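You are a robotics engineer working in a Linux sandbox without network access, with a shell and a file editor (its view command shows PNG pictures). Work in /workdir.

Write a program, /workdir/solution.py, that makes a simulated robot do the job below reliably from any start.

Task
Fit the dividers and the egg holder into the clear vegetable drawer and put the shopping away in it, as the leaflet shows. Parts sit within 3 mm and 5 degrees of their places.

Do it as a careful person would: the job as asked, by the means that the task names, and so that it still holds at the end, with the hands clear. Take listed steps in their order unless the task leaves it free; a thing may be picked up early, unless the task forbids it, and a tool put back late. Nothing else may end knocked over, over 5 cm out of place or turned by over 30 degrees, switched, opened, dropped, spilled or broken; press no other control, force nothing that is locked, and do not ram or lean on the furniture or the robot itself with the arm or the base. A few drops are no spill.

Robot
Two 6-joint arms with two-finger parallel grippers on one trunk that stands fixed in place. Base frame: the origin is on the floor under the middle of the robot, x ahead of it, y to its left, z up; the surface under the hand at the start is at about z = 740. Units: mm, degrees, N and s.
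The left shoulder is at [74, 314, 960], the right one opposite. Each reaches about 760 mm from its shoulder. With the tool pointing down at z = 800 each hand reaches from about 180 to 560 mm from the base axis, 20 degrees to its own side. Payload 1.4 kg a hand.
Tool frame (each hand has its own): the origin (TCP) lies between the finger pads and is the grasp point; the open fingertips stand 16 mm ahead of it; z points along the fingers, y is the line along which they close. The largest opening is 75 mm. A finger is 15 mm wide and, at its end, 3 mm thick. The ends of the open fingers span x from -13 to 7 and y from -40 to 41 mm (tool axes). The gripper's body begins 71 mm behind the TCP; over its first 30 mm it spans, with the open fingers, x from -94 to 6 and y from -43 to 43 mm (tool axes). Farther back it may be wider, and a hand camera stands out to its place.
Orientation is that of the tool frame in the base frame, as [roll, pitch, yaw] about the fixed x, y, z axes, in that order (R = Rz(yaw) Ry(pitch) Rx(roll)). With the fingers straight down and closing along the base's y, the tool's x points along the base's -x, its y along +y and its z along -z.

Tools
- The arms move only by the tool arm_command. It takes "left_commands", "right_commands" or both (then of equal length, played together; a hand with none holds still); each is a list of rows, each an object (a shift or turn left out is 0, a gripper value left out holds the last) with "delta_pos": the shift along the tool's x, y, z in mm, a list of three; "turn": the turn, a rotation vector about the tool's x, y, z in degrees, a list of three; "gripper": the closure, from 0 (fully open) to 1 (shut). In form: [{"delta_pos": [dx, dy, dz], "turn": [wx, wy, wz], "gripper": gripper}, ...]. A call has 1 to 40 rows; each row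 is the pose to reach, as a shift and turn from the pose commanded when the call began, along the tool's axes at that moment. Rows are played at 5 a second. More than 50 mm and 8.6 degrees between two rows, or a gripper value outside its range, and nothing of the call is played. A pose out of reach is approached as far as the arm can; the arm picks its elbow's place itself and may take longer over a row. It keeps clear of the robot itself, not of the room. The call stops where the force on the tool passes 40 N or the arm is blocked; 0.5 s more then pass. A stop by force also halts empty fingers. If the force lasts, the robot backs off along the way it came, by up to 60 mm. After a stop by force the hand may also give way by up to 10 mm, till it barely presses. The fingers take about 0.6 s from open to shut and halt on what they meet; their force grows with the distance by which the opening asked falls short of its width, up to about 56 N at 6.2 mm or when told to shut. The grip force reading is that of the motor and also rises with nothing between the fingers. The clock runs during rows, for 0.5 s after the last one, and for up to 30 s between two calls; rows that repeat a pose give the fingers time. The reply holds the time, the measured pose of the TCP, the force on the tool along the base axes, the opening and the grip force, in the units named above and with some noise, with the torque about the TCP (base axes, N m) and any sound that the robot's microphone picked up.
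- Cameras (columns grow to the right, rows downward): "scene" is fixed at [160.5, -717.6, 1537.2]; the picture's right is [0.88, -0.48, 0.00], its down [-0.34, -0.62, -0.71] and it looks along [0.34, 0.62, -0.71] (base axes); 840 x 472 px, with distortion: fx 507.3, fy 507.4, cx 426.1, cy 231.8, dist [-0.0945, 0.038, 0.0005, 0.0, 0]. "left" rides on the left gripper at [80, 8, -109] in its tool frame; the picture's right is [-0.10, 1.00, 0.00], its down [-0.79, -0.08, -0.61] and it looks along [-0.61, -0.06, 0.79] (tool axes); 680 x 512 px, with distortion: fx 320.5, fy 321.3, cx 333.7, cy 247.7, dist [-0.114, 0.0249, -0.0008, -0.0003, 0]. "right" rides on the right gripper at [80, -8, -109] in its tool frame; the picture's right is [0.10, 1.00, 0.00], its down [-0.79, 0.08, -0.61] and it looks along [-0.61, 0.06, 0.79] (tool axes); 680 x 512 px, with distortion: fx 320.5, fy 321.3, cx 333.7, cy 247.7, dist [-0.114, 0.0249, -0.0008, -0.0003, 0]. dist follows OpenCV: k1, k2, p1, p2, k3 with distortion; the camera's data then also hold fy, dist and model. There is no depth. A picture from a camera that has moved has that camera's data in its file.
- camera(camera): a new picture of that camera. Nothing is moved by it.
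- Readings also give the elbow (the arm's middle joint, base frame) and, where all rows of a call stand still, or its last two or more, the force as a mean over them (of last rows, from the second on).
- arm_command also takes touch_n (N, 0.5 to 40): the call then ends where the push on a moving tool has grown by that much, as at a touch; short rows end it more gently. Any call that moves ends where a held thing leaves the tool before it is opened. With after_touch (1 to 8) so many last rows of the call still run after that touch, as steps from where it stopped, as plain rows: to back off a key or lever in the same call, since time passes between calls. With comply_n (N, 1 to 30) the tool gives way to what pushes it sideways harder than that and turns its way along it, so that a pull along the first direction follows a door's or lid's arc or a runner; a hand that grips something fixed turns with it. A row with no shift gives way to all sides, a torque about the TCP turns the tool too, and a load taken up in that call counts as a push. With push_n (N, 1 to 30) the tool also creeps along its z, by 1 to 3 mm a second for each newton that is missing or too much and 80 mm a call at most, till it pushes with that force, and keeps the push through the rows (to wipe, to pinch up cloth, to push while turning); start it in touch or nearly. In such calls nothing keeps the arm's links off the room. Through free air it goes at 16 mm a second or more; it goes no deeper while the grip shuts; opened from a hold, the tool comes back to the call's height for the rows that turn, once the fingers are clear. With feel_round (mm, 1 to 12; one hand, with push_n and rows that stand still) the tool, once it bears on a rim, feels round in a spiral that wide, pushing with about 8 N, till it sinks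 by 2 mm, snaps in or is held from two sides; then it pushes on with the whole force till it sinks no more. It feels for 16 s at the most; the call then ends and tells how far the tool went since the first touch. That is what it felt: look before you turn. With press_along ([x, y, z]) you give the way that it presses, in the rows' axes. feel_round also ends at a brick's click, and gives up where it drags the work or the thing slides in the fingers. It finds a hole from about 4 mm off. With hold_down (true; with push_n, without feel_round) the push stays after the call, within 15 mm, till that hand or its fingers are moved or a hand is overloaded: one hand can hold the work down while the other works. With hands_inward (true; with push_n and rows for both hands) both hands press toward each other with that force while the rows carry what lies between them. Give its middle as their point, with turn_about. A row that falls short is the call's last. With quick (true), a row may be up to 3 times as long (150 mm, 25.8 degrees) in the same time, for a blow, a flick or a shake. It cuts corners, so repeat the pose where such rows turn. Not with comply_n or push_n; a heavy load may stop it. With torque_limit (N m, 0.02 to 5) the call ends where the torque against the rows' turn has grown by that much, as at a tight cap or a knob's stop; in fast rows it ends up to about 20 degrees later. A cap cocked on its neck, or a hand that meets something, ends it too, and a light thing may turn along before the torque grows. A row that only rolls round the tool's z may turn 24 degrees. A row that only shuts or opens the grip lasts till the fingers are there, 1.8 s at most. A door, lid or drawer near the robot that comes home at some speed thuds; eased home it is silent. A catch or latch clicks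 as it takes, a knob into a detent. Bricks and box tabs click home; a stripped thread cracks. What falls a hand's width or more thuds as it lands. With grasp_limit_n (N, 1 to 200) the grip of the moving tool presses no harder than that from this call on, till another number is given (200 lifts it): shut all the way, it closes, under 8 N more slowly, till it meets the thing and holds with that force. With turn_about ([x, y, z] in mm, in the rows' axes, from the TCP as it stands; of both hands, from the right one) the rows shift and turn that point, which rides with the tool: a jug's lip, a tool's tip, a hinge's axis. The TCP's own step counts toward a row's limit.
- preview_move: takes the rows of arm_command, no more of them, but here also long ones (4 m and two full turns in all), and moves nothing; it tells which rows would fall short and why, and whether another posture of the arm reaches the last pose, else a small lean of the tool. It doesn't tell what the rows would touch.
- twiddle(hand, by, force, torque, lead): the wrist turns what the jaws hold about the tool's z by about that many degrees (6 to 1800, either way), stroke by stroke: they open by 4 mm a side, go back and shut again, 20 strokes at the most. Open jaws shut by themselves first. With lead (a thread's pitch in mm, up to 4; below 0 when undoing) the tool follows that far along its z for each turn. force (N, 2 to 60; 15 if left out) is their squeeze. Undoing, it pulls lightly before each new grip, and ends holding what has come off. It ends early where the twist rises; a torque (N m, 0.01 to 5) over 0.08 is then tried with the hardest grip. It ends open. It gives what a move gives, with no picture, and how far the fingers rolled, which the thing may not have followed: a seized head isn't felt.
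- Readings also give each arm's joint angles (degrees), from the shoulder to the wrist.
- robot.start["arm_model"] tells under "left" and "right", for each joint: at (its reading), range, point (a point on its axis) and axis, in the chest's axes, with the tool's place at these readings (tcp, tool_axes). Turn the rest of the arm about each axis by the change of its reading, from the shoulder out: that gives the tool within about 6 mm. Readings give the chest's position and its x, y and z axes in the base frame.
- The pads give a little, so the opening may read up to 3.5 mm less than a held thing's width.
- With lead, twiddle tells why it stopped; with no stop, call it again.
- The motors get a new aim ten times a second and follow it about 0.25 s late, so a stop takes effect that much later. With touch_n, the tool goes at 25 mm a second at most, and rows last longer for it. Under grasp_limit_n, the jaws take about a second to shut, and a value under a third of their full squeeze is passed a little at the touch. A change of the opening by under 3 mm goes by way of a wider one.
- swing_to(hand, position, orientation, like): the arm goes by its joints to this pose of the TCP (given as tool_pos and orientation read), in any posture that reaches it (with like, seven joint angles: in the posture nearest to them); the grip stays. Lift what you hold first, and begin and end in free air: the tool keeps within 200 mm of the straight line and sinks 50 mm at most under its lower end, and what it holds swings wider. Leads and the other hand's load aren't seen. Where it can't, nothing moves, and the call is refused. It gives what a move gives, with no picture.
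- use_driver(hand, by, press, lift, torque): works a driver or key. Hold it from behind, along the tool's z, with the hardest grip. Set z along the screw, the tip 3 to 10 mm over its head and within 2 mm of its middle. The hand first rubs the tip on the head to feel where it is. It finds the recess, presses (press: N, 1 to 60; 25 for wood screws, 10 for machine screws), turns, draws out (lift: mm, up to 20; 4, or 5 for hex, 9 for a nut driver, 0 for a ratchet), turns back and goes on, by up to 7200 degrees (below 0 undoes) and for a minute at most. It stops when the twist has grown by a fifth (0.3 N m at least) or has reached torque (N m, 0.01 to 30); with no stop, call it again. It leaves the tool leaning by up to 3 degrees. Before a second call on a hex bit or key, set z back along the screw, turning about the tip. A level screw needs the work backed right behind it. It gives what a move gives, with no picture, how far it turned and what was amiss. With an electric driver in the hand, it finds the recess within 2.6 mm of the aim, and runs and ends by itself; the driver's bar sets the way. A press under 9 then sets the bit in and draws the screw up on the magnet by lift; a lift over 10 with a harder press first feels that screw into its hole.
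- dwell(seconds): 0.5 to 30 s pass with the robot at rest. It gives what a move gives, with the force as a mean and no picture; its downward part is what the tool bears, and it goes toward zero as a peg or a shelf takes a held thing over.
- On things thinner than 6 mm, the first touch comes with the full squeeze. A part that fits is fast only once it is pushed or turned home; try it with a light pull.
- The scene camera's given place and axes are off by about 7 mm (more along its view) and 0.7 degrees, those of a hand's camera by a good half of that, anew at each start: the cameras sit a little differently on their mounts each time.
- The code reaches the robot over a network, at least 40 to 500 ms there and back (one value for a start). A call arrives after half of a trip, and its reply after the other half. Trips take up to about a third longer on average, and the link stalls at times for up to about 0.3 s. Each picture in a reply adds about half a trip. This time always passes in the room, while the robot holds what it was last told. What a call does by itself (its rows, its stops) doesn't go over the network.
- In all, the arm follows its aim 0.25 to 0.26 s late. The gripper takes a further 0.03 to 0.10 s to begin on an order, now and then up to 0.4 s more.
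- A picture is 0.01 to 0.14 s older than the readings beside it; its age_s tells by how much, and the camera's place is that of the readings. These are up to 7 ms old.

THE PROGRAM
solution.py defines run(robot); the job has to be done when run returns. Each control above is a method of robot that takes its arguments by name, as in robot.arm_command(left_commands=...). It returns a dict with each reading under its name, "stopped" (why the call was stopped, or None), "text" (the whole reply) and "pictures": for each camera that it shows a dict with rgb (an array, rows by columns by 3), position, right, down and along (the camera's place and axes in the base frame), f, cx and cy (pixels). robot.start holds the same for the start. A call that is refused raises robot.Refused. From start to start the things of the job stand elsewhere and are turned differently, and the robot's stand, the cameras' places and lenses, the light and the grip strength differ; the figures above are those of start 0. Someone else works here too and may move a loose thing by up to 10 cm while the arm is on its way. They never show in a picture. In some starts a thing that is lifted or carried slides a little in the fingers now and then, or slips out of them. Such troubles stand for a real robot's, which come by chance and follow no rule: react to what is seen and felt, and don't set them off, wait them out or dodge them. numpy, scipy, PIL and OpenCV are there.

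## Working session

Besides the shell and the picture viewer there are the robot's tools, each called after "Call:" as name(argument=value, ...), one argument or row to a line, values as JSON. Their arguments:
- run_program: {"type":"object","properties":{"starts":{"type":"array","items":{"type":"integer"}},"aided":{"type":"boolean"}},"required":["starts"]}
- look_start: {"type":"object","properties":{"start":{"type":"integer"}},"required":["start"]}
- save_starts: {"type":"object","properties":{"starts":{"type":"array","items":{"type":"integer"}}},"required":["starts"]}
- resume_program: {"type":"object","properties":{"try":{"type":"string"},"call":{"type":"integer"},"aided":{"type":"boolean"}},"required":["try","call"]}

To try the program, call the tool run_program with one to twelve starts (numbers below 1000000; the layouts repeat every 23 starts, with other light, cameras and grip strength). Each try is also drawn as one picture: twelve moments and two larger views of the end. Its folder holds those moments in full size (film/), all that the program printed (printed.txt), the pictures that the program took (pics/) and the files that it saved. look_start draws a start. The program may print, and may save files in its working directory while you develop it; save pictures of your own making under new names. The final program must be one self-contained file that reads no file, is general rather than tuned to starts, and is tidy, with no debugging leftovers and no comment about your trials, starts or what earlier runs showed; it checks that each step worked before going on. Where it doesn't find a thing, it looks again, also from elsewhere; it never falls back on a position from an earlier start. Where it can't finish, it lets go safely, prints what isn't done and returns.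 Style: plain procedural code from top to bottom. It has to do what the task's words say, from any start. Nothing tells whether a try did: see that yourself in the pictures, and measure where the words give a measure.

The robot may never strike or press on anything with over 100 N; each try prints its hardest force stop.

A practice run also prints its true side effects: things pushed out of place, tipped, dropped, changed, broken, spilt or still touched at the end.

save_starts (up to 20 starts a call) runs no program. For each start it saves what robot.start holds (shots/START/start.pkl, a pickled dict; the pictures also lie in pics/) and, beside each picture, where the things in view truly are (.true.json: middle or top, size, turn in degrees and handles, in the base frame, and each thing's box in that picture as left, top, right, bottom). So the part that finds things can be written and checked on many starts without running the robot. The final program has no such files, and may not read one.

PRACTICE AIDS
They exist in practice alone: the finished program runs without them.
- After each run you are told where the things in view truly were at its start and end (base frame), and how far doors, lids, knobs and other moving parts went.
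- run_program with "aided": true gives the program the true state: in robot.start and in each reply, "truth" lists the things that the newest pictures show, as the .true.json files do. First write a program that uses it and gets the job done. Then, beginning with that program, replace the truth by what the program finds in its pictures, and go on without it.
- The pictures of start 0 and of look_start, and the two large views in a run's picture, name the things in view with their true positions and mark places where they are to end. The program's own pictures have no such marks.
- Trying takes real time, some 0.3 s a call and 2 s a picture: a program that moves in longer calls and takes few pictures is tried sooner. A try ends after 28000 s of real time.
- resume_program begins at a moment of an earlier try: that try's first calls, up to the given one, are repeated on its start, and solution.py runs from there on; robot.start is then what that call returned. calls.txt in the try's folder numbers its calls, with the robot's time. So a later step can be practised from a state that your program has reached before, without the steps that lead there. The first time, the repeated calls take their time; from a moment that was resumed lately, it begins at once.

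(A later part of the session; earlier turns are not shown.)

Call:
run_program(
  starts=[138,139,140,144,146,149,151,158,160],
  aided=true,
)

```text
start 138: the program ran to its end; ended at 973 s after 573 calls; force stops 0; side effects: none; picture: runs/029_start138/film.png
truly, at the start (base frame, mm): vegetable drawer middle [522.0, 68.0, 782.0], turned -90.0 degrees; long divider middle [355.0, 47.0, 780.0], turned -89.0 degrees; cross divider middle [311.0, 181.0, 780.0], turned -89.0 degrees; cross divider middle [314.0, -89.0, 780.0], turned -89.0 degrees; short divider middle [313.0, 46.0, 780.0], turned -89.0 degrees; egg holder middle [443.0, 421.0, 765.0], turned 0.0 degrees; brown egg middle [546.0, 316.0, 779.0], turned -90.0 degrees; brown egg middle [545.0, 382.0, 779.0], turned -90.0 degrees; brown egg middle [589.0, 547.0, 768.0], turned 158.0 degrees; brown egg middle [708.0, 357.0, 768.0], turned 96.0 degrees; brown egg middle [717.0, 465.0, 768.0], turned -116.0 degrees; brown egg middle [511.0, 534.0, 768.0], turned -73.0 degrees; mandarin middle [682.0, -177.0, 760.0], turned -107.0 degrees; mandarin middle [713.0, -300.0, 760.0], turned -121.0 degrees; mandarin middle [571.0, -192.0, 760.0], turned 54.0 degrees; mandarin middle [617.0, -324.0, 760.0], turned 144.0 degrees
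truly, at the end (base frame, mm): vegetable drawer middle [522.0, 68.0, 782.0], turned -90.0 degrees; long divider middle [570.0, 69.0, 779.0], turned -90.0 degrees; cross divider middle [489.0, 7.0, 779.0], turned 0.0 degrees; cross divider middle [490.0, 132.0, 779.0], turned 0.0 degrees; short divider middle [607.0, 17.0, 779.0], turned 0.0 degrees; egg holder middle [490.0, 194.0, 769.0], turned -91.0 degrees; brown egg middle [444.0, 222.0, 781.0], turned 13.0 degrees; brown egg middle [442.0, 168.0, 781.0], turned 164.0 degrees; brown egg middle [490.0, 219.0, 782.0], turned -158.0 degrees; brown egg middle [489.0, 167.0, 781.0], turned 44.0 degrees; brown egg middle [538.0, 220.0, 781.0], turned -106.0 degrees; brown egg middle [536.0, 166.0, 782.0], turned -135.0 degrees; mandarin middle [456.0, 93.0, 764.0], turned -37.0 degrees; mandarin middle [525.0, 90.0, 764.0], turned -50.0 degrees; mandarin middle [454.0, 39.0, 764.0], turned 155.0 degrees; mandarin middle [520.0, 40.0, 764.0], turned 164.0 degrees
everything is in its place
cpu 125 s, 300 MB, calls 426, views 145

start 139: the program ran to its end; ended at 1101 s after 639 calls; force stops 0; side effects: none; picture: runs/029_start139/film.png
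truly, at the start (base frame, mm): vegetable drawer middle [473.0, -38.0, 782.0], turned -90.0 degrees; long divider middle [289.0, -39.0, 780.0], turned -93.0 degrees; cross divider middle [253.0, 98.0, 780.0], turned -93.0 degrees; cross divider middle [240.0, -172.0, 780.0], turned -93.0 degrees; short divider middle [247.0, -37.0, 780.0], turned -93.0 degrees; egg holder middle [357.0, 304.0, 765.0], turned 174.0 degrees; brown egg middle [466.0, 222.0, 779.0], turned -92.0 degrees; brown egg middle [656.0, 318.0, 768.0], turned 91.0 degrees; brown egg middle [488.0, 442.0, 768.0], turned -142.0 degrees; brown egg middle [645.0, -31.0, 768.0], turned -1.0 degrees; brown egg middle [660.0, 250.0, 768.0], turned 121.0 degrees; brown egg middle [572.0, 436.0, 768.0], turned -32.0 degrees; mandarin middle [635.0, -541.0, 760.0], turned -63.0 degrees; mandarin middle [504.0, -565.0, 760.0], turned -158.0 degrees; mandarin middle [632.0, -298.0, 760.0], turned 65.0 degrees; mandarin middle [382.0, -472.0, 760.0], turned -167.0 degrees
truly, at the end (base frame, mm): vegetable drawer middle [472.0, -38.0, 782.0], turned -90.0 degrees; long divider middle [520.0, -37.0, 779.0], turned -90.0 degrees; cross divider middle [439.0, -99.0, 779.0], turned -180.0 degrees; cross divider middle [439.0, 25.0, 779.0], turned 0.0 degrees; short divider middle [559.0, -89.0, 779.0], turned 180.0 degrees; egg holder middle [440.0, 86.0, 769.0], turned 89.0 degrees; brown egg middle [488.0, 113.0, 782.0], turned -45.0 degrees; brown egg middle [440.0, 113.0, 781.0], turned 134.0 degrees; brown egg middle [485.0, 59.0, 782.0], turned 178.0 degrees; brown egg middle [393.0, 114.0, 781.0], turned -76.0 degrees; brown egg middle [440.0, 60.0, 782.0], turned 44.0 degrees; brown egg middle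 [393.0, 60.0, 781.0], turned -136.0 degrees; mandarin middle [475.0, -10.0, 764.0], turned 18.0 degrees; mandarin middle [476.0, -66.0, 764.0], turned -118.0 degrees; mandarin middle [407.0, -10.0, 764.0], turned 175.0 degrees; mandarin middle [410.0, -65.0, 764.0], turned 24.0 degrees
setback with the egg: the fingers met something on their way to the egg 2
setback with the egg: the fingers met something on their way to the egg 2
setback with the egg: the fingers met something on their way to the egg 2
everything is in its place
cpu 132 s, 259 MB, calls 476, views 161

start 140: the program ran to its end; ended at 1205 s after 699 calls; force stops 0; side effects: none; picture: runs/029_start140/film.png
truly, at the start (base frame, mm): vegetable drawer middle [522.0, -77.0, 782.0], turned -92.0 degrees; long divider middle [355.0, -100.0, 780.0], turned -90.0 degrees; cross divider middle [313.0, 35.0, 780.0], turned -90.0 degrees; cross divider middle [313.0, -235.0, 780.0], turned -90.0 degrees; short divider middle [313.0, -100.0, 780.0], turned -90.0 degrees; egg holder middle [425.0, 209.0, 765.0], turned -1.0 degrees; brown egg middle [552.0, 174.0, 779.0], turned -90.0 degrees; brown egg middle [400.0, 363.0, 768.0], turned 54.0 degrees; brown egg middle [585.0, 399.0, 768.0], turned -164.0 degrees; brown egg middle [695.0, 201.0, 768.0], turned 64.0 degrees; brown egg middle [694.0, 109.0, 768.0], turned 80.0 degrees; brown egg middle [508.0, 380.0, 768.0], turned 82.0 degrees; mandarin middle [738.0, -346.0, 760.0], turned -151.0 degrees; mandarin middle [733.0, -466.0, 760.0], turned 142.0 degrees; mandarin middle [500.0, -388.0, 760.0], turned 89.0 degrees; mandarin middle [575.0, -404.0, 760.0], turned -94.0 degrees
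truly, at the end (base frame, mm): vegetable drawer middle [522.0, -75.0, 782.0], turned -92.0 degrees; long divider middle [570.0, -78.0, 779.0], turned -92.0 degrees; cross divider middle [487.0, -137.0, 779.0], turned 178.0 degrees; cross divider middle [491.0, -12.0, 779.0], turned 178.0 degrees; short divider middle [608.0, -130.0, 779.0], turned 179.0 degrees; egg holder middle [495.0, 52.0, 769.0], turned 88.0 degrees; brown egg middle [447.0, 26.0, 781.0], turned -17.0 degrees; brown egg middle [449.0, 80.0, 781.0], turned 103.0 degrees; brown egg middle [496.0, 80.0, 782.0], turned 98.0 degrees; brown egg middle [494.0, 25.0, 781.0], turned -17.0 degrees; brown egg middle [542.0, 77.0, 782.0], turned 74.0 degrees; brown egg middle [538.0, 22.0, 782.0], turned 68.0 degrees; mandarin middle [462.0, -55.0, 764.0], turned -47.0 degrees; mandarin middle [527.0, -107.0, 764.0], turned 152.0 degrees; mandarin middle [533.0, -55.0, 764.0], turned -165.0 degrees; mandarin middle [460.0, -106.0, 764.0], turned 101.0 degrees
everything is in its place
cpu 150 s, 301 MB, calls 518, views 179

start 144: the program ran to its end; ended at 1402 s after 711 calls; force stops 0; side effects: none; picture: runs/029_start144/film.png
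truly, at the start (base frame, mm): vegetable drawer middle [533.0, -149.0, 782.0], turned -97.0 degrees; long divider middle [343.0, -134.0, 780.0], turned -87.0 degrees; cross divider middle [294.0, -1.0, 780.0], turned -87.0 degrees; cross divider middle [308.0, -271.0, 780.0], turned -87.0 degrees; short divider middle [301.0, -136.0, 780.0], turned -87.0 degrees; egg holder middle [447.0, 271.0, 765.0], turned 179.0 degrees; brown egg middle [693.0, 111.0, 768.0], turned -49.0 degrees; brown egg middle [552.0, 190.0, 779.0], turned -90.0 degrees; brown egg middle [552.0, 256.0, 779.0], turned -90.0 degrees; brown egg middle [714.0, 254.0, 768.0], turned 41.0 degrees; brown egg middle [474.0, 122.0, 768.0], turned 109.0 degrees; brown egg middle [584.0, 337.0, 768.0], turned -93.0 degrees; mandarin middle [556.0, -413.0, 760.0], turned 156.0 degrees; mandarin middle [764.0, -542.0, 760.0], turned -168.0 degrees; mandarin middle [505.0, -610.0, 760.0], turned -74.0 degrees; mandarin middle [642.0, -653.0, 760.0], turned -161.0 degrees
truly, at the end (base frame, mm): vegetable drawer middle [533.0, -149.0, 782.0], turned -98.0 degrees; long divider middle [581.0, -154.0, 779.0], turned -98.0 degrees; cross divider middle [493.0, -207.0, 779.0], turned 173.0 degrees; cross divider middle [509.0, -82.0, 779.0], turned 173.0 degrees; short divider middle [614.0, -212.0, 779.0], turned 172.0 degrees; egg holder middle [516.0, -20.0, 769.0], turned -97.0 degrees; brown egg middle [513.0, -46.0, 782.0], turned -140.0 degrees; brown egg middle [465.0, -41.0, 782.0], turned -142.0 degrees; brown egg middle [472.0, 13.0, 781.0], turned -23.0 degrees; brown egg middle [558.0, -52.0, 782.0], turned 38.0 degrees; brown egg middle [568.0, 1.0, 782.0], turned 14.0 degrees; brown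 egg middle [519.0, 7.0, 783.0], turned -162.0 degrees; mandarin middle [469.0, -171.0, 764.0], turned -32.0 degrees; mandarin middle [473.0, -114.0, 764.0], turned -66.0 degrees; mandarin middle [535.0, -179.0, 764.0], turned -41.0 degrees; mandarin middle [537.0, -128.0, 764.0], turned -67.0 degrees
setback with the egg: the right arm stopped: stopped in row 11 (right hand): the held thing left the tool; the commanded pose is now the measured one
everything is in its place
cpu 252 s, 299 MB, calls 533, views 175

start 146: the program ran to its end; ended at 1244 s after 655 calls; force stops 0; side effects: none; picture: runs/029_start146/film.png
truly, at the start (base frame, mm): vegetable drawer middle [519.0, 29.0, 782.0], turned -87.0 degrees; long divider middle [355.0, 50.0, 780.0], turned -90.0 degrees; cross divider middle [313.0, 185.0, 780.0], turned -90.0 degrees; cross divider middle [313.0, -85.0, 780.0], turned -90.0 degrees; short divider middle [313.0, 50.0, 780.0], turned -90.0 degrees; egg holder middle [420.0, 421.0, 765.0], turned 2.0 degrees; brown egg middle [603.0, 550.0, 768.0], turned 79.0 degrees; brown egg middle [456.0, 299.0, 768.0], turned -56.0 degrees; brown egg middle [703.0, 303.0, 768.0], turned -78.0 degrees; brown egg middle [607.0, 304.0, 779.0], turned -91.0 degrees; brown egg middle [703.0, 483.0, 768.0], turned 98.0 degrees; brown egg middle [470.0, 541.0, 768.0], turned -170.0 degrees; mandarin middle [773.0, -286.0, 760.0], turned -100.0 degrees; mandarin middle [654.0, -256.0, 760.0], turned 142.0 degrees; mandarin middle [650.0, -360.0, 760.0], turned -61.0 degrees; mandarin middle [477.0, -225.0, 760.0], turned 69.0 degrees
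truly, at the end (base frame, mm): vegetable drawer middle [519.0, 30.0, 782.0], turned -87.0 degrees; long divider middle [568.0, 32.0, 779.0], turned -87.0 degrees; cross divider middle [490.0, -34.0, 779.0], turned -177.0 degrees; cross divider middle [482.0, 90.0, 779.0], turned 3.0 degrees; short divider middle [609.0, -18.0, 779.0], turned -177.0 degrees; egg holder middle [482.0, 152.0, 769.0], turned -88.0 degrees; brown egg middle [528.0, 126.0, 782.0], turned 37.0 degrees; brown egg middle [527.0, 181.0, 782.0], turned -53.0 degrees; brown egg middle [480.0, 178.0, 782.0], turned -12.0 degrees; brown egg middle [435.0, 123.0, 781.0], turned 167.0 degrees; brown egg middle [482.0, 126.0, 782.0], turned 13.0 degrees; brown egg middle [434.0, 177.0, 783.0], turned -118.0 degrees; mandarin middle [526.0, 2.0, 764.0], turned -56.0 degrees; mandarin middle [452.0, 55.0, 764.0], turned -104.0 degrees; mandarin middle [456.0, -3.0, 764.0], turned 71.0 degrees; mandarin middle [513.0, 51.0, 764.0], turned 90.0 degrees
setback with the rice cake: the rice cake 2 is not where it was
setback with the rice cake: the right arm stopped: stopped in row 9 (right hand): the held thing left the tool; the commanded pose is now the measured one
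setback with the bottle: the right arm stopped: stopped in row 6 (right hand): the held thing left the tool; the commanded pose is now the measured one
everything is in its place
cpu 121 s, 306 MB, calls 484, views 167

start 149: the program ran to its end; ended at 1148 s after 575 calls; force stops 0; side effects: none; picture: runs/029_start149/film.png
truly, at the start (base frame, mm): vegetable drawer middle [473.0, -62.0, 782.0], turned -89.0 degrees; long divider middle [310.0, -47.0, 780.0], turned -90.0 degrees; cross divider middle [269.0, 88.0, 780.0], turned -90.0 degrees; cross divider middle [268.0, -182.0, 780.0], turned -90.0 degrees; short divider middle [268.0, -47.0, 780.0], turned -90.0 degrees; egg holder middle [381.0, 297.0, 765.0], turned -5.0 degrees; brown egg middle [642.0, 162.0, 768.0], turned -100.0 degrees; brown egg middle [492.0, 294.0, 779.0], turned -91.0 degrees; brown egg middle [636.0, 419.0, 768.0], turned -104.0 degrees; brown egg middle [650.0, 255.0, 768.0], turned -76.0 degrees; brown egg middle [505.0, 442.0, 768.0], turned -19.0 degrees; brown egg middle [654.0, 341.0, 768.0], turned -99.0 degrees; mandarin middle [632.0, -494.0, 760.0], turned -177.0 degrees; mandarin middle [700.0, -357.0, 760.0], turned 49.0 degrees; mandarin middle [553.0, -567.0, 760.0], turned -75.0 degrees; mandarin middle [557.0, -337.0, 760.0], turned 46.0 degrees
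truly, at the end (base frame, mm): vegetable drawer middle [473.0, -61.0, 782.0], turned -89.0 degrees; long divider middle [521.0, -60.0, 779.0], turned -89.0 degrees; cross divider middle [442.0, -124.0, 779.0], turned -179.0 degrees; cross divider middle [437.0, 1.0, 779.0], turned -179.0 degrees; short divider middle [560.0, -111.0, 779.0], turned -178.0 degrees; egg holder middle [437.0, 63.0, 769.0], turned -88.0 degrees; brown egg middle [438.0, 37.0, 781.0], turned -133.0 degrees; brown egg middle [483.0, 92.0, 781.0], turned -73.0 degrees; brown egg middle [392.0, 35.0, 782.0], turned 145.0 degrees; brown egg middle [485.0, 38.0, 781.0], turned -103.0 degrees; brown egg middle [389.0, 89.0, 783.0], turned 33.0 degrees; brown egg middle [437.0, 90.0, 781.0], turned -73.0 degrees; mandarin middle [473.0, -43.0, 764.0], turned -87.0 degrees; mandarin middle [401.0, -38.0, 764.0], turned 145.0 degrees; mandarin middle [404.0, -95.0, 764.0], turned 135.0 degrees; mandarin middle [472.0, -94.0, 764.0], turned 127.0 degrees
setback with the rice cake: the rice cake 2 is not where it was
everything is in its place
cpu 105 s, 277 MB, calls 423, views 150

start 151: the program ran to its end; ended at 1459 s after 807 calls; force stops 0; side effects: none; picture: runs/029_start151/film.png
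truly, at the start (base frame, mm): vegetable drawer middle [472.0, -81.0, 782.0], turned -86.0 degrees; long divider middle [297.0, -88.0, 780.0], turned -89.0 degrees; cross divider middle [253.0, 46.0, 780.0], turned -89.0 degrees; cross divider middle [257.0, -224.0, 780.0], turned -89.0 degrees; short divider middle [255.0, -89.0, 780.0], turned -89.0 degrees; egg holder middle [392.0, 222.0, 765.0], turned -4.0 degrees; brown egg middle [502.0, 174.0, 779.0], turned -90.0 degrees; brown egg middle [584.0, 389.0, 768.0], turned -101.0 degrees; brown egg middle [421.0, 387.0, 768.0], turned 131.0 degrees; brown egg middle [568.0, 174.0, 779.0], turned -90.0 degrees; brown egg middle [633.0, 169.0, 768.0], turned -89.0 degrees; brown egg middle [646.0, 322.0, 768.0], turned 149.0 degrees; mandarin middle [654.0, -406.0, 760.0], turned -163.0 degrees; mandarin middle [531.0, -473.0, 760.0], turned -54.0 degrees; mandarin middle [748.0, -546.0, 760.0], turned -138.0 degrees; mandarin middle [511.0, -599.0, 760.0], turned 121.0 degrees
truly, at the end (base frame, mm): vegetable drawer middle [469.0, -82.0, 782.0], turned -87.0 degrees; long divider middle [518.0, -79.0, 779.0], turned -87.0 degrees; cross divider middle [441.0, -145.0, 779.0], turned -177.0 degrees; cross divider middle [433.0, -21.0, 779.0], turned -177.0 degrees; short divider middle [558.0, -129.0, 779.0], turned -177.0 degrees; egg holder middle [431.0, 41.0, 769.0], turned 93.0 degrees; brown egg middle [476.0, 71.0, 781.0], turned -41.0 degrees; brown egg middle [479.0, 17.0, 783.0], turned -147.0 degrees; brown egg middle [382.0, 66.0, 782.0], turned -170.0 degrees; brown egg middle [385.0, 12.0, 783.0], turned -178.0 degrees; brown egg middle [433.0, 14.0, 781.0], turned -161.0 degrees; brown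 egg middle [430.0, 71.0, 782.0], turned 56.0 degrees; mandarin middle [473.0, -58.0, 764.0], turned -88.0 degrees; mandarin middle [404.0, -65.0, 764.0], turned 89.0 degrees; mandarin middle [477.0, -115.0, 764.0], turned -124.0 degrees; mandarin middle [410.0, -118.0, 764.0], turned -26.0 degrees
again: the long divider does not go down
again: the long divider does not go down
again: the long divider does not go down
again: the long divider does not go down
everything is in its place
cpu 150 s, 291 MB, calls 593, views 212

start 158: the program ran to its end; ended at 1542 s after 847 calls; force stops 0; side effects: none; picture: runs/029_start158/film.png
truly, at the start (base frame, mm): vegetable drawer middle [540.0, -145.0, 782.0], turned -87.0 degrees; long divider middle [359.0, -179.0, 780.0], turned -88.0 degrees; cross divider middle [312.0, -46.0, 780.0], turned -88.0 degrees; cross divider middle [322.0, -315.0, 780.0], turned -88.0 degrees; short divider middle [317.0, -180.0, 780.0], turned -88.0 degrees; egg holder middle [418.0, 163.0, 765.0], turned 0.0 degrees; brown egg middle [693.0, 169.0, 768.0], turned 73.0 degrees; brown egg middle [668.0, 342.0, 768.0], turned 158.0 degrees; brown egg middle [467.0, 340.0, 768.0], turned -176.0 degrees; brown egg middle [608.0, 101.0, 779.0], turned -89.0 degrees; brown egg middle [699.0, 242.0, 768.0], turned -65.0 degrees; brown egg middle [555.0, 349.0, 768.0], turned -161.0 degrees; mandarin middle [549.0, -641.0, 760.0], turned -15.0 degrees; mandarin middle [666.0, -607.0, 760.0], turned 110.0 degrees; mandarin middle [534.0, -424.0, 760.0], turned 101.0 degrees; mandarin middle [779.0, -456.0, 760.0], turned -103.0 degrees
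truly, at the end (base frame, mm): vegetable drawer middle [540.0, -144.0, 782.0], turned -87.0 degrees; long divider middle [588.0, -141.0, 779.0], turned -87.0 degrees; cross divider middle [509.0, -208.0, 779.0], turned -177.0 degrees; cross divider middle [505.0, -83.0, 779.0], turned 3.0 degrees; short divider middle [629.0, -191.0, 779.0], turned -178.0 degrees; egg holder middle [502.0, -19.0, 769.0], turned 93.0 degrees; brown egg middle [503.0, -46.0, 781.0], turned -12.0 degrees; brown egg middle [456.0, -50.0, 782.0], turned 56.0 degrees; brown egg middle [545.0, 10.0, 782.0], turned 123.0 degrees; brown egg middle [502.0, 7.0, 782.0], turned 7.0 degrees; brown egg middle [549.0, -44.0, 782.0], turned -76.0 degrees; brown egg middle [454.0, 6.0, 781.0], turned -102.0 degrees; mandarin middle [471.0, -122.0, 764.0], turned 138.0 degrees; mandarin middle [540.0, -119.0, 764.0], turned -155.0 degrees; mandarin middle [476.0, -176.0, 764.0], turned -56.0 degrees; mandarin middle [549.0, -175.0, 763.0], turned -27.0 degrees
again: the long divider does not go down
again: there is no room to put the long divider down
again: there is no room to put the long divider down
again: there is no room to put the long divider down
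again: there is no room to put the long divider down
again: there is no room to put the long divider down
setback with the long divider: there is no room to put the long divider down
setback with the mandarin: the right arm stopped: stopped in row 14 (right hand): the held thing left the tool; the commanded pose is now the measured one
everything is in its place
cpu 198 s, 306 MB, calls 623, views 221

start 160: the program ran to its end; ended at 1131 s after 635 calls; force stops 0; side effects: none; picture: runs/029_start160/film.png
truly, at the start (base frame, mm): vegetable drawer middle [552.0, 8.0, 782.0], turned -83.0 degrees; long divider middle [347.0, -7.0, 780.0], turned -90.0 degrees; cross divider middle [305.0, 128.0, 780.0], turned -90.0 degrees; cross divider middle [305.0, -142.0, 780.0], turned -90.0 degrees; short divider middle [305.0, -7.0, 780.0], turned -90.0 degrees; egg holder middle [413.0, 314.0, 765.0], turned -3.0 degrees; brown egg middle [536.0, 275.0, 779.0], turned -91.0 degrees; brown egg middle [600.0, 493.0, 768.0], turned 36.0 degrees; brown egg middle [426.0, 455.0, 768.0], turned 137.0 degrees; brown egg middle [712.0, 266.0, 768.0], turned 53.0 degrees; brown egg middle [603.0, 340.0, 779.0], turned -91.0 degrees; brown egg middle [531.0, 488.0, 768.0], turned -179.0 degrees; mandarin middle [472.0, -393.0, 760.0], turned -15.0 degrees; mandarin middle [793.0, -273.0, 760.0], turned 46.0 degrees; mandarin middle [583.0, -268.0, 760.0], turned -46.0 degrees; mandarin middle [704.0, -274.0, 760.0], turned -85.0 degrees
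truly, at the end (base frame, mm): vegetable drawer middle [552.0, 8.0, 782.0], turned -83.0 degrees; long divider middle [600.0, 14.0, 779.0], turned -83.0 degrees; cross divider middle [527.0, -58.0, 779.0], turned -173.0 degrees; cross divider middle [510.0, 67.0, 779.0], turned 7.0 degrees; short divider middle [643.0, -32.0, 779.0], turned -172.0 degrees; egg holder middle [505.0, 131.0, 769.0], turned -83.0 degrees; brown egg middle [554.0, 110.0, 782.0], turned 173.0 degrees; brown egg middle [501.0, 158.0, 781.0], turned -67.0 degrees; brown egg middle [454.0, 151.0, 781.0], turned -158.0 degrees; brown egg middle [546.0, 163.0, 782.0], turned 88.0 degrees; brown egg middle [507.0, 105.0, 782.0], turned 154.0 degrees; brown egg middle [461.0, 98.0, 781.0], turned 82.0 degrees; mandarin middle [560.0, -19.0, 764.0], turned 23.0 degrees; mandarin middle [494.0, -26.0, 764.0], turned 173.0 degrees; mandarin middle [487.0, 35.0, 764.0], turned 80.0 degrees; mandarin middle [554.0, 37.0, 764.0], turned -27.0 degrees
again: out of reach for the left arm
everything is in its place
cpu 169 s, 300 MB, calls 471, views 162
```

```bash
cd /workdir; cat dev/pics.py; for r in 151 158; do echo == $r; sed -n '/>> long/,/>> short/p' runs/029_start$r/debug.txt | cut -c1-190 | head -75; done
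```

```text
# python3 dev/pics.py RUN:v,v RUN:v ... [cols] -> view/a.png (replayed fits)
exec(open('/workdir/dev/replay.py').read().split("if __name__")[0])
ims=[]; cols=3; s=1.0
for a in sys.argv[1:]:
    if ':' not in a: 
        if '.' in a: s=float(a)
        else: cols=int(a)
        continue
    run,vs=a.split(':'); L=load_run(run)
    for k in map(int,vs.split(',')):
        view=get_view(L,k); fits=track(view)
        im=draw(view,fits,1.0,False); cv2.putText(im,'%s v%d'%(run[-2:],k),(5,20),0,.7,(255,255,255),2); ims.append(im)
sheet([cv2.resize(i,None,fx=s,fy=s,interpolation=cv2.INTER_AREA) for i in ims],cols)
== 151
>> long divider to drawer right cost 0.5 [0.3 0.  0. ] at [300. -83.] grasp [-1.73  0.   59.  ] tilt 30 call 35 view 16
  v16 r: drar=0.64/1.9/177
  v17 r: drar=0.66/1.9/178 !rad1=0.41/1.0/42
   at grasp, miss [-0.45 -1.56 -0.17  0.18  0.03 -0.12] opening 28.1
   gripped 3.5 miss [ 0.44  0.42  0.25 -0.39  0.06  0.21]
  v18 r: drar=0.71/3.0/189
  v19 l: drar=0.62/0.9/129 lonr=0.86/2.4/153
   slid [-1.06 -0.03 -0.8   0.18  0.07 -0.03] doubt [0.34 0.22 0.41 0.14 0.13 0.13] cost 0.1 ['right', 'left'] True
  v20 l: drar=0.60/0.8/120 lonr=0.74/2.9/154
   stage 88 off [ 1.25 -0.91 -2.29  1.26 -0.83 -0.14] doubt [0.5  0.3  0.36 0.13 0.12 0.12] True
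  v21 l: drar=0.60/0.6/124 lonr=0.89/3.4/145
   stage 72 off [-0.53 -0.28 -1.93 -0.53 -0.77 -1.86] doubt [0.38 0.38 0.38 0.12 0.13 0.13] True
  v22 l: drar=0.66/0.8/182 lonr=0.84/2.9/140
   stage 45 off [-0.88  1.28 13.   -0.88  1.   12.89] doubt [0.39 0.39 0.39 0.12 0.14 0.13] True
AGAIN the long divider does not go down
  v23 r: drar=0.56/0.9/187 !egg5=0.41/0.5/21
  strays {'drawer': np.float64(0.41)}
  v24 l: !drar=0.41/1.7/175 lonr=0.86/2.1/136
   slid [-1.77 -0.01 -0.62  0.04 -0.45  0.  ] doubt [5.05 5.   0.45 0.12 0.13 0.9 ] cost 0.1 ['right', 'left'] True
  v25 l: drar=0.58/0.9/132 lonr=0.85/2.5/150
   stage 88 off [ 1.35 -3.56  2.13  1.37 -7.22  0.63] doubt [0.41 0.42 0.37 0.12 0.12 0.15] True
  v26 l: drar=0.60/0.6/130 lonr=0.82/2.4/150
   stage 88 off [-0.92 -0.91 -3.91 -0.91 -0.35 -2.38] doubt [0.37 0.37 0.36 0.11 0.12 0.13] True
  v27 l: drar=0.61/0.5/130 lonr=0.84/2.1/156
   stage 88 off [-0.52 -1.06  0.46 -0.52 -0.5   1.31] doubt [0.35 0.35 0.35 0.11 0.12 0.12] True
  v28 l: drar=0.61/0.4/129 lonr=0.88/1.9/145
   stage 72 off [-0.8  -0.9   0.02 -0.8   0.18  0.81] doubt [0.37 0.38 0.38 0.11 0.13 0.12] True
  v29 l: drar=0.63/1.4/182 lonr=0.82/2.6/139
   stage 45 off [-0.66  0.15 13.63 -0.65 -0.79 12.13] doubt [0.39 0.4  0.4  0.11 0.14 0.12] True
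AGAIN the long divider does not go down
  v30 r: drar=0.68/3.0/181 !egg5=0.40/0.8/24
  v31 l: drar=0.60/4.9/129 lonr=0.79/1.9/152
   slid [-0.34  0.    0.45 -0.01 -0.39  0.09] doubt [0.35 0.22 0.39 0.11 0.13 0.1 ] cost 0.1 ['right', 'left'] True
  v32 l: drar=0.59/1.4/130 lonr=0.84/2.9/154
   stage 88 off [-1.17 -1.9  -0.96 -1.17 -2.15 -0.31] doubt [0.35 0.34 0.35 0.11 0.12 0.11] True
  v33 l: drar=0.59/0.5/129 lonr=0.85/2.0/154
   stage 88 off [-0.99 -1.19  0.84 -0.99  0.01  1.4 ] doubt [0.35 0.34 0.35 0.11 0.12 0.11] True
  v34 l: drar=0.60/0.5/129 lonr=0.89/1.0/149
   stage 72 off [-0.2   0.37 -1.98 -0.2   0.04 -1.75] doubt [0.37 0.38 0.37 0.11 0.13 0.12] True
  strays {'long divider': np.float64(0.62)}
  v35 l: drar=0.61/1.2/182 lonr=0.79/0.6/132 !man3=0.00/0.0/8
   stage 45 off [ -4.74   0.15 -17.63  -2.97  -0.61  18.52] doubt [0.63 0.44 0.52 0.18 0.18 0.18] True
AGAIN the long divider does not go down
  v36 r: drar=0.68/2.1/187 !egg5=0.35/0.4/25
  v37 l: drar=0.63/2.1/130 lonr=0.84/1.5/148
   slid [-0.48 -0.02 -0.42  0.04  0.26  0.14] doubt [0.35 0.25 0.39 0.16 0.13 0.13] cost 0.0 ['right', 'left'] True
  v38 l: drar=0.61/0.6/124 lonr=0.84/3.3/148
   stage 88 off [-0.98 -1.   -1.32 -0.98 -0.17 -1.26] doubt [0.36 0.35 0.36 0.14 0.13 0.13] True
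  v39 l: drar=0.62/0.2/125 lonr=0.88/0.9/149
   stage 72 off [-0.89 -0.89  0.59 -0.89 -1.97  0.81] doubt [0.37 0.38 0.37 0.14 0.13 0.13] True
  v40 l: drar=0.63/0.3/125 lonr=0.88/1.9/148
   stage 72 off [-0.44 -0.77  1.61 -0.44 -1.71  1.66] doubt [0.36 0.35 0.37 0.13 0.13 0.12] True
  v41 l: drar=0.63/0.4/128 lonr=0.88/1.5/143
   stage 72 off [-0.66 -0.38  0.19 -0.65 -1.58 -0.16] doubt [0.36 0.34 0.37 0.12 0.13 0.12] True
  v42 l: drar=0.65/0.2/129 lonr=0.87/1.6/147
   stage 72 off [-0.93 -0.92  0.03 -0.93 -1.6  -0.19] doubt [0.36 0.33 0.37 0.12 0.13 0.11] True
  strays {'long divider': np.float64(0.59)}
  v43 l: drar=0.64/1.0/177 lonr=0.75/0.8/129
   stage 45 off [ -4.05  -1.56 -15.05  -2.57  -2.58  18.05] doubt [0.63 0.44 0.54 0.19 0.2  0.18] True
AGAIN the long divider does not go down
  v44 r: drar=0.61/2.9/188
  v45 l: drar=0.78/0.7/105 lonr=0.87/1.4/152
   slid [-0.9  -0.   -0.3   0.05  0.26  0.08] doubt [0.37 0.26 0.36 0.18 0.13 0.14] cost 0.0 ['right', 'left'] True
  v46 l: drar=0.77/0.4/103 lonr=0.84/4.0/160
   stage 88 off [-2.32 -1.29 -2.15 -2.31  0.21 -2.97] doubt [0.37 0.36 0.33 0.16 0.13 0.14] True
  v47 l: drar=0.77/0.3/103 lonr=0.83/3.8/161
   stage 88 off [-1.12  0.86 -0.28 -1.12  0.66 -0.13] doubt [0.38 0.36 0.32 0.15 0.12 0.14] True
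  v48 l: drar=0.77/0.3/104 lonr=0.87/1.7/162
   stage 72 off [-1.38  0.13 -3.11 -1.38  0.21 -3.12] doubt [0.38 0.39 0.33 0.14 0.13 0.14] True
  v49 l: drar=0.77/0.4/103 lonr=0.83/1.5/161
   stage 72 off [-0.65 -1.27  0.66 -0.64 -0.31  0.05] doubt [0.37 0.37 0.33 0.14 0.13 0.14] True
  v50 l: drar=0.74/0.3/161 lonr=0.82/1.3/150
   stage 45 off [-0.86 -3.36  1.4  -0.86 -3.14  0.77] doubt [0.38 0.4  0.37 0.14 0.14 0.14] True
  v51 l: drar=0.75/1.0/152 lonr=0.83/1.0/147
   stage 45 off [-0.18 -3.42  0.54 -0.18 -3.21  0.72] doubt [0.37 0.37 0.36 0.13 0.14 0.13] True
== 158
>> long divider to drawer left cost 14.6 [10.7  0.   0. ] at [ 358. -177.] grasp [124.42  -0.    60.66] tilt 55 call 35 view 16
  v16 l: drar=0.63/1.7/163
  v17 l: drar=0.65/1.6/158 !ric2=0.40/0.1/10
   at grasp, miss [ 1.35  0.18 -1.57 -0.07  0.15 -0.37] opening 26.2
   gripped 3.4 miss [ 1.34 -0.31 -0.39  0.14  0.17 -0.24]
  v18 l: drar=0.55/1.8/173
  v19 r: drar=0.80/0.5/71 lonr=0.72/2.1/172 !egg5=0.38/0.1/22
   slid [-0.66  0.01  0.23 -0.21  0.47  0.11] doubt [0.46 0.33 0.41 0.16 0.16 0.15] cost 3.6 ['left', 'right'] True
  v20 r: drar=0.78/0.6/70 lonr=0.81/3.7/172 !egg5=0.37/0.1/21
   stage 88 off [ 2.66  1.45  1.2   2.69 -1.25 -2.96] doubt [0.46 0.41 0.37 0.15 0.15 0.16] True
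  v21 r: drar=0.79/0.6/69 lonr=0.80/1.1/174 !egg5=0.35/0.4/21
   stage 88 off [ 1.34  1.02 -1.61  1.36 -1.27 -4.16] doubt [0.45 0.41 0.35 0.14 0.15 0.16] True
  v22 r: drar=0.77/0.6/69 lonr=0.82/1.2/170 !egg5=0.35/0.2/21
   stage 88 off [ 1.01  1.78 -1.25  1.02  1.14 -2.68] doubt [0.45 0.44 0.35 0.14 0.14 0.16] True
  v23 r: drar=0.76/0.6/68 lonr=0.82/1.5/173 !egg5=0.41/0.0/21
   stage 88 off [ 0.56  0.85 -1.93  0.56 -0.45 -3.66] doubt [0.45 0.44 0.34 0.13 0.14 0.17] True
  v24 r: drar=0.76/0.4/72 lonr=0.85/0.8/173 !egg5=0.28/0.1/11
   stage 72 off [-0.26 -0.15  2.57 -0.26  1.07  2.79] doubt [0.45 0.48 0.36 0.13 0.14 0.17] True
  v25 r: drar=0.66/1.5/133 lonr=0.79/2.9/163
   stage 45 off [-3.83 -0.54  0.84 -3.41  3.73 17.86] doubt [0.44 0.44 0.4  0.13 0.16 0.15] True
AGAIN the long divider does not go down
AGAIN there is no room to put the long divider down
AGAIN there is no room to put the long divider down
AGAIN there is no room to put the long divider down
AGAIN there is no room to put the long divider down
AGAIN there is no room to put the long divider down
SETBACK there is no room to put the long divider down
  v26 l: drar=0.62/1.8/162
  v27 r: drar=0.73/0.8/73 lonr=0.93/1.7/172 !egg4=0.40/0.3/8
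   slid [ 0.49 -0.01 -0.9   0.1   0.11 -0.02] doubt [0.5  0.31 0.45 0.12 0.18 0.13] cost 0.0 ['left', 'right'] True
  v28 r: drar=0.75/0.5/68 lonr=0.95/3.5/176 !egg4=0.42/0.3/8
   stage 88 off [ 0.19  0.48 -1.09  0.19  0.43 -2.84] doubt [0.54 0.45 0.42 0.12 0.16 0.14] True
  v29 r: drar=0.71/1.2/110 lonr=0.91/1.4/176
   stage 72 off [ 0.77  1.54 -0.79  0.78  2.07 -3.01] doubt [0.53 0.47 0.44 0.12 0.17 0.15] True
  v30 r: drar=0.71/0.7/104 lonr=0.90/0.6/176
   stage 72 off [ 0.49  0.94 -0.59  0.5   1.69 -2.02] doubt [0.53 0.43 0.42 0.11 0.17 0.15] True
  v31 r: drar=0.70/0.5/102 lonr=0.90/0.5/173
   stage 72 off [ 0.54  0.63 -0.77  0.54  1.92 -1.75] doubt [0.53 0.43 0.42 0.1  0.16 0.14] True
  v32 r: drar=0.66/0.4/102 lonr=0.85/0.7/173
   stage 72 off [ 0.6   0.44 -0.27  0.61 -0.47 -2.09] doubt [0.54 0.43 0.41 0.1  0.16 0.14] True
  v33 r: drar=0.63/0.5/146 lonr=0.95/3.0/166
   stage 45 off [ 0.47  0.63  0.36  0.47 -0.13 -1.04] doubt [0.52 0.47 0.48 0.11 0.18 0.14] True
   at release, miss [-1.38 -0.18  0.34  0.    0.11  0.01]
  v34 r: drar=0.72/0.9/207
   ends [-0.99 -0.02  0.02  0.13 -0.01 -0.02] in drawer [-188.83  -25.71    4.77] False
>> long divider to drawer left cost 16.3 [10.7  0.   0. ] at [ 359. -178.] grasp [124.42  -0.    60.66] tilt 55 call 77 view 35
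  v35 l: drar=0.59/1.8/157 !bot1=0.32/0.3/10
  v36 l: drar=0.65/2.4/161
   at grasp, miss [-2.08  0.76  0.27 -0.08 -0.17  0.25] opening 28.3
   gripped 3.4 miss [-2.09 -0.28  0.33  0.04 -0.23  0.18]
  v37 l: drar=0.58/1.1/177
  v38 r: drar=0.77/0.7/71 lonr=0.80/2.3/170 !egg5=0.38/0.0/25
   slid [-0.59  0.01  0.84 -0.22  0.4   0.07] doubt [0.46 0.33 0.41 0.15 0.16 0.15] cost 6.3 ['left', 'right'] True
  v39 r: drar=0.77/0.6/69 lonr=0.80/1.8/173 !egg5=0.42/0.2/25
   stage 88 off [ 0.25 -1.53  0.11  0.26 -2.83 -1.86] doubt [0.45 0.42 0.37 0.15 0.15 0.16] True
  v40 r: drar=0.78/0.6/68 lonr=0.80/0.9/178 !egg5=0.40/0.2/25
   stage 88 off [ 0.29  0.73 -2.25  0.3  -0.64 -4.15] doubt [0.45 0.43 0.35 0.14 0.14 0.16] True
  v41 r: drar=0.77/0.5/68 lonr=0.82/0.5/175 !egg5=0.40/0.1/25
   stage 88 off [ 0.43  0.98 -1.64  0.44 -0.61 -3.74] doubt [0.45 0.42 0.33 0.13 0.14 0.16] True
  v42 r: drar=0.76/0.4/68 lonr=0.83/0.4/173
   stage 88 off [ 0.26  0.82 -1.61  0.26  1.35 -0.69] doubt [0.44 0.43 0.33 0.12 0.14 0.16] True
  v43 r: drar=0.79/0.5/70 lonr=0.87/0.4/174 !egg5=0.34/0.1/17
   stage 72 off [0.84 0.31 2.98 0.84 0.08 2.57] doubt [0.44 0.47 0.35 0.12 0.14 0.17] True
  v44 r: drar=0.67/1.2/142 lonr=0.90/1.9/156
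   stage 45 off [ 1.23 -0.75  0.89  1.23 -0.1   0.18] doubt [0.44 0.43 0.4  0.13 0.16 0.15] True
   at release, miss [-0.71  0.96 -2.01 -0.1  -0.1  -0.1 ]
  v45 r: drar=0.69/0.7/143
   ends [ 1.17 -0.53  0.47 -0.07 -0.03 -0.03] in drawer [42.53  1.17  3.47] True
>> short divider to drawer right cost 0.5 [0.5 0.  0. ] at [ 317. -179.] grasp [-1.64  0.   57.85] tilt 35 call 100 view 46
```

```bash
cd /workdir; cat dev/t29.py; python3 dev/t29.py 029_start151 "long divider" 16 54 2>&1 | grep -v strays | cut -c1-135; sed -n '/>> long/,/>> short/p' runs/029_start151/debug.txt | cut -c1-190 | tail -n +76
```

```text
exec(open('/workdir/dev/replay.py').read().split("if __name__")[0])
L=load_run(sys.argv[1]); name=sys.argv[2]
for k in range(int(sys.argv[3]),int(sys.argv[4])):
    v=L['views'][k]; view=get_view(L,k); fits=track(view)
    D=[x for x in v['truth'] if x['name']=='vegetable drawer']; ts=[x for x in v['truth'] if x['name']==sort_of(name)]
    if not D or not ts: print(k,'-'); continue
    D=D[0]; a=np.radians(D['yaw']+90); R=np.array([[np.cos(a),np.sin(a)],[-np.sin(a),np.cos(a)]])
    W=(where(name)@shift(0,0,35))[:3,3]; x=min(ts,key=lambda x:norm(np.array(x['centre'])-W))
    p=R@(np.array(x['centre'][:2])-D['centre'][:2])-(6,0); P=relative(name,'drawer')@shift(0,0,35)
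    print(k,v['camera'][0],'est',P[:3,3].round(1),'yaw %.1f'%heading(P),'true',p.round(1),x['centre'][2]-740,x['yaw']-D['yaw']-90,'t',x['tilt'],'e',(p-P[:2,3]).round(1),'drawer abs',(where('drawer')[:2,3]-D['centre'][:2]-6*R[0]).round(1),'inhand',relative(name,THINGS[name]['parent'])[:3,3].round(1),' '.join('%s=%.2f/%.1f/%d'%(n[:3],f['support'],f['surprise'],f['count']) for n,f in fits.items() if n in('drawer',name)))
16 r est [-181.2    4.5   39.8] yaw 86.8 true [-181.1    5.2] 40.0 -93.0 t 0 e [0.1 0.7] drawer abs [2.7 7.2] inhand [-0.1 -0.2  4.5] d
17 r est [-181.1    4.8   39.8] yaw 86.8 true [-181.1    5.2] 40.0 -93.0 t 0 e [0.  0.4] drawer abs [2.7 7.2] inhand [ 0.2 -0.3  4.5] d
18 r est [ 41.7  -3.6 126.1] yaw 89.8 true [41.9 -3.3] 127.0 -90.0 t 1 e [0.1 0.3] drawer abs [2.7 7.3] inhand [27.5  0.  51.7] dra=0.7
19 l est [ 42.   -3.1 127.4] yaw 89.7 true [41.9 -3.3] 127.0 -90.0 t 1 e [-0.1 -0.2] drawer abs [2.7 7.3] inhand [26.5 -0.2 50.9] dra=0
20 l est [ 42.7   1.5 124.8] yaw 90.0 true [44.  -1.5] 123.0 -90.0 t 0 e [ 1.3 -2.9] drawer abs [2.6 7.2] inhand [26.8 -0.4 51.8] dra=0
21 l est [ 42.4  -0.5 108.1] yaw 90.1 true [43.  -1.4] 108.0 -89.0 t 0 e [ 0.6 -0.9] drawer abs [2.5 7.1] inhand [27.1 -0.5 51.4] dra=0
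22 l est [40.6 -0.9 95.9] yaw 90.0 true [41.  -2.3] 96.0 -90.0 t 0 e [ 0.3 -1.4] drawer abs [2.5 7.2] inhand [27.7 -0.5 50.7] dra=0.66/
23 r est [ 39.4  -2.7 102.3] yaw 89.9 true [41.  -0.5] 103.0 -89.0 t 2 e [1.6 2.2] drawer abs [4.4 8.2] inhand [27.4 -0.5 50.5] dra=0.5
24 l est [ 39.5  -1.3 103.4] yaw 89.9 true [41.  -0.5] 103.0 -89.0 t 2 e [1.5 0.8] drawer abs [4.4 8.1] inhand [25.6 -0.5 50.3] dra=0.4
25 l est [ 45.    1.2 127.4] yaw 90.6 true [45.1  1.3] 127.0 -88.0 t 1 e [0.2 0.1] drawer abs [2.4 7.6] inhand [25.5 -0.6 50.6] dra=0.5
26 l est [ 40.7  -0.8 122.9] yaw 89.9 true [41.  -1.5] 122.0 -89.0 t 0 e [ 0.3 -0.7] drawer abs [2.4 7.5] inhand [25.9 -0.6 50.7] dra=0
27 l est [ 40.7  -0.4 126.9] yaw 89.9 true [41.  -0.5] 126.0 -89.0 t 0 e [ 0.4 -0. ] drawer abs [2.4 7.4] inhand [26.5 -0.6 50.5] dra=0
28 l est [ 40.3  -0.7 110.4] yaw 89.8 true [40.  -0.4] 110.0 -89.0 t 0 e [-0.3  0.3] drawer abs [2.4 7.4] inhand [26.4 -0.6 51. ] dra=0
29 l est [40.  -0.8 95.9] yaw 90.1 true [40.  -1.4] 96.0 -89.0 t 0 e [-0.  -0.6] drawer abs [2.5 7.5] inhand [26.9 -0.6 50.3] dra=0.63/
30 r est [ 45.7  -1.  115.2] yaw 90.2 true [45.  -0.7] 115.0 -89.0 t 1 e [-0.7  0.3] drawer abs [2.6 7.4] inhand [26.7 -0.7 50.3] dra=0
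31 l est [ 45.8  -0.2 114.9] yaw 90.1 true [45.  -0.7] 115.0 -89.0 t 1 e [-0.7 -0.5] drawer abs [2.4 7.2] inhand [26.2 -0.6 51. ] dra=0
32 l est [ 45.8  -1.1 125.4] yaw 90.0 true [46.  -1.7] 125.0 -89.0 t 0 e [ 0.1 -0.6] drawer abs [2.1 7. ] inhand [26.3 -0.7 50.7] dra=0
33 l est [ 44.5  -0.9 127.1] yaw 89.8 true [45.  -1.7] 126.0 -90.0 t 0 e [ 0.5 -0.7] drawer abs [2.  6.9] inhand [26.5 -0.7 50.8] dra=0
34 l est [ 43.8  -0.2 108.1] yaw 90.1 true [43.  -0.6] 108.0 -89.0 t 0 e [-0.8 -0.4] drawer abs [1.9 6.8] inhand [26.7 -0.7 50.9] dra=0
35 l est [44.  -0.4 83.3] yaw 90.1 true [44.  -0.6] 83.0 -89.0 t 6 e [ 0.  -0.2] drawer abs [2.  6.8] inhand [30.9 -0.8 48.1] dra=0.61/
36 r est [ 42.8  -1.9 123.9] yaw 90.4 true [41.9 -2.5] 125.0 -89.0 t 1 e [-0.9 -0.6] drawer abs [2.2 6.7] inhand [30.9 -0.8 48. ] dra=0
37 l est [ 42.8  -1.8 124.4] yaw 90.2 true [41.9 -2.5] 125.0 -89.0 t 1 e [-0.9 -0.7] drawer abs [2.2 6.8] inhand [30.7 -0.7 47.6] dra=0
38 l est [ 42.4  -1.  124.7] yaw 89.9 true [42.9 -2.6] 124.0 -90.0 t 0 e [ 0.5 -1.6] drawer abs [2.1 6.7] inhand [31.2 -0.9 47.2] dra=0
39 l est [ 43.3  -0.9 110.7] yaw 90.2 true [43.  -1.6] 110.0 -89.0 t 0 e [-0.3 -0.7] drawer abs [2.  6.7] inhand [31.3 -1.  47.3] dra=0
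40 l est [ 43.1  -0.4 111.6] yaw 90.1 true [43.  -1.6] 111.0 -89.0 t 0 e [-0.1 -1.1] drawer abs [2.  6.8] inhand [31.8 -1.  47.3] dra=0
41 l est [ 42.9  -0.7 110. ] yaw 90.2 true [43.  -1.6] 109.0 -89.0 t 0 e [ 0.1 -0.9] drawer abs [1.9 6.8] inhand [31.7 -1.  46.9] dra=0
42 l est [ 43.2  -0.9 109.9] yaw 90.1 true [43.  -1.6] 109.0 -89.0 t 0 e [-0.2 -0.6] drawer abs [1.9 6.8] inhand [31.3 -1.  47.2] dra=0
43 l est [43.7 -0.2 84.4] yaw 90.2 true [44.  -0.6] 85.0 -89.0 t 5 e [ 0.3 -0.4] drawer abs [2.  6.8] inhand [34.6 -1.1 44.9] dra=0.64/
44 r est [ 41.   -3.5 123.7] yaw 90.3 true [39.9 -3.4] 125.0 -89.0 t 1 e [-1.1  0.1] drawer abs [2.3 6.8] inhand [34.8 -1.2 44.8] dra=0
45 l est [ 40.9  -2.9 124.6] yaw 90.2 true [39.9 -3.4] 125.0 -89.0 t 1 e [-1.  -0.5] drawer abs [2.2 6.9] inhand [33.9 -1.1 44.4] dra=0
46 l est [ 38.7  -2.4 123.4] yaw 89.8 true [38.9 -3.4] 123.0 -90.0 t 1 e [ 0.2 -1. ] drawer abs [2.1 6.9] inhand [34.8 -1.2 44. ] dra=0
47 l est [ 37.3  -1.1 125.8] yaw 90.0 true [37.9 -2.3] 125.0 -89.0 t 1 e [ 0.6 -1.2] drawer abs [2. 7.] inhand [35.5 -1.3 43.6] dra=0.7
48 l est [ 37.9  -1.4 106.9] yaw 90.0 true [37.9 -2.3] 106.0 -90.0 t 1 e [ 0.1 -0.9] drawer abs [2. 7.] inhand [35.6 -1.3 44.2] dra=0.7
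49 l est [ 38.9  -0.7 110.4] yaw 89.9 true [39.  -1.4] 110.0 -90.0 t 1 e [ 0.1 -0.7] drawer abs [2. 7.] inhand [35.5 -1.3 43.9] dra=0.7
50 l est [40.9 -0.9 84.1] yaw 90.0 true [41.  -1.5] 84.0 -90.0 t 0 e [ 0.1 -0.5] drawer abs [2. 7.] inhand [35.4 -1.4 43.7] dra=0.74/0.
51 l est [40.9 -0.2 83.6] yaw 90.0 true [41.  -0.5] 83.0 -90.0 t 0 e [ 0.1 -0.3] drawer abs [2. 7.] inhand [35.6 -1.4 43.8] dra=0.75/1.
52 l est [40.8 -0.6 83. ] yaw 89.9 true [41.  -0.5] 83.0 -90.0 t 0 e [0.2 0.1] drawer abs [1.9 7. ] inhand [35.3 -1.4 43.8] dra=0.75/0.
53 l est [40.7 -0.4 83.7] yaw 90.1 true [41.  -0.5] 83.0 -90.0 t 0 e [ 0.3 -0.1] drawer abs [1.9 7. ] inhand [35.4 -1.4 43.8] dra=0.74/
  v52 l: drar=0.75/0.4/160 lonr=0.77/1.4/153
   stage 45 off [-0.61 -3.58 -0.24 -0.6  -2.95  0.15] doubt [0.38 0.36 0.36 0.13 0.14 0.13] True
  v53 l: drar=0.74/0.4/161 lonr=0.81/0.8/151
   stage 45 off [-0.38 -2.95  0.7  -0.38 -3.34  0.64] doubt [0.37 0.35 0.35 0.12 0.14 0.13] True
   at release, miss [-1.04 -2.28 -0.89  0.56 -0.13 -0.42]
  v54 l: drar=0.76/0.4/169
   ends [ 0.41 -0.08  0.16  0.04 -0.08 -0.05] in drawer [42.08  0.41  3.16] True
>> short divider to drawer right cost 0.2 [0.2 0.  0. ] at [258. -83.] grasp [-1.81  0.   58.15] tilt 25 call 116 view 55
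```

```bash
cd /workdir; cat dev/t25.py; python3 dev/pics.py 029_start151:21,22,29,50 2 0.9 > /dev/null
```

```text
# held dividers at the stages: estimate vs truth
exec(open('/workdir/dev/replay.py').read().split("if __name__")[0])
import re
for d in sorted(sum([glob.glob('/workdir/runs/%s_start*'%r) for r in sys.argv[1].split(',')],[])):
    if not os.path.exists(d+'/log.pkl'): continue
    L=load_run(os.path.basename(d)); lines=open(d+'/debug.txt').read().split('\n')
    name=None; out=[]
    for i,l in enumerate(lines):
        if l.startswith('>>'):
            name=l[3:].split(' to ')[0]; first=True; slid=None; hand=l.split(' cost')[0].split()[-1]
        if name and 'divider' in name:
            if 'slid [' in l and slid is None: slid=np.array(l.split('[')[1].split(']')[0].split(),float)
            if 'stage 45' in l and first:
                first=False
                ks=[int(re.match(r'  v(\d+)',x).group(1)) for x in lines[i-6:i] if re.match(r'  v\d+',x)]
                k=ks[-2]; v=L['views'][k]; off=np.array(l.split('[')[1].split(']')[0].split(),float)
                set_state(L['views'][k+1]['state'])
                for h in ARMS: ARMS[h]['joints']=v['state']['arms'][h]['joints']
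                P=relative(name,'drawer')@shift(0,0,35); W=(where(name)@shift(0,0,35))[:3,3]
                ts=[x for x in v['truth'] if x['name']==sort_of(name)]; D=[x for x in v['truth'] if x['name']=='vegetable drawer']
                if not ts or not D: continue
                x=min(ts,key=lambda x:norm(np.array(x['centre'])-W)); D=D[0]
                a=np.radians(D['yaw']+90); R=np.array([[np.cos(a),np.sin(a)],[-np.sin(a),np.cos(a)]])
                p=R@(np.array(x['centre'][:2])-D['centre'][:2])-(6,0)
                ax=0 if 'long' in name else 1
                out.append('%s/%s e%+.1f t%d(%.1f) r%+.1f%s'%(name[0]+name[-1],hand[0],p[ax]-P[ax,3],x['tilt'],slant(P),slid[3],' FAIL' if off[2::3].max()>5 else ''))
    print(os.path.basename(d)[:3],os.path.basename(d)[9:],' | '.join(out))
```

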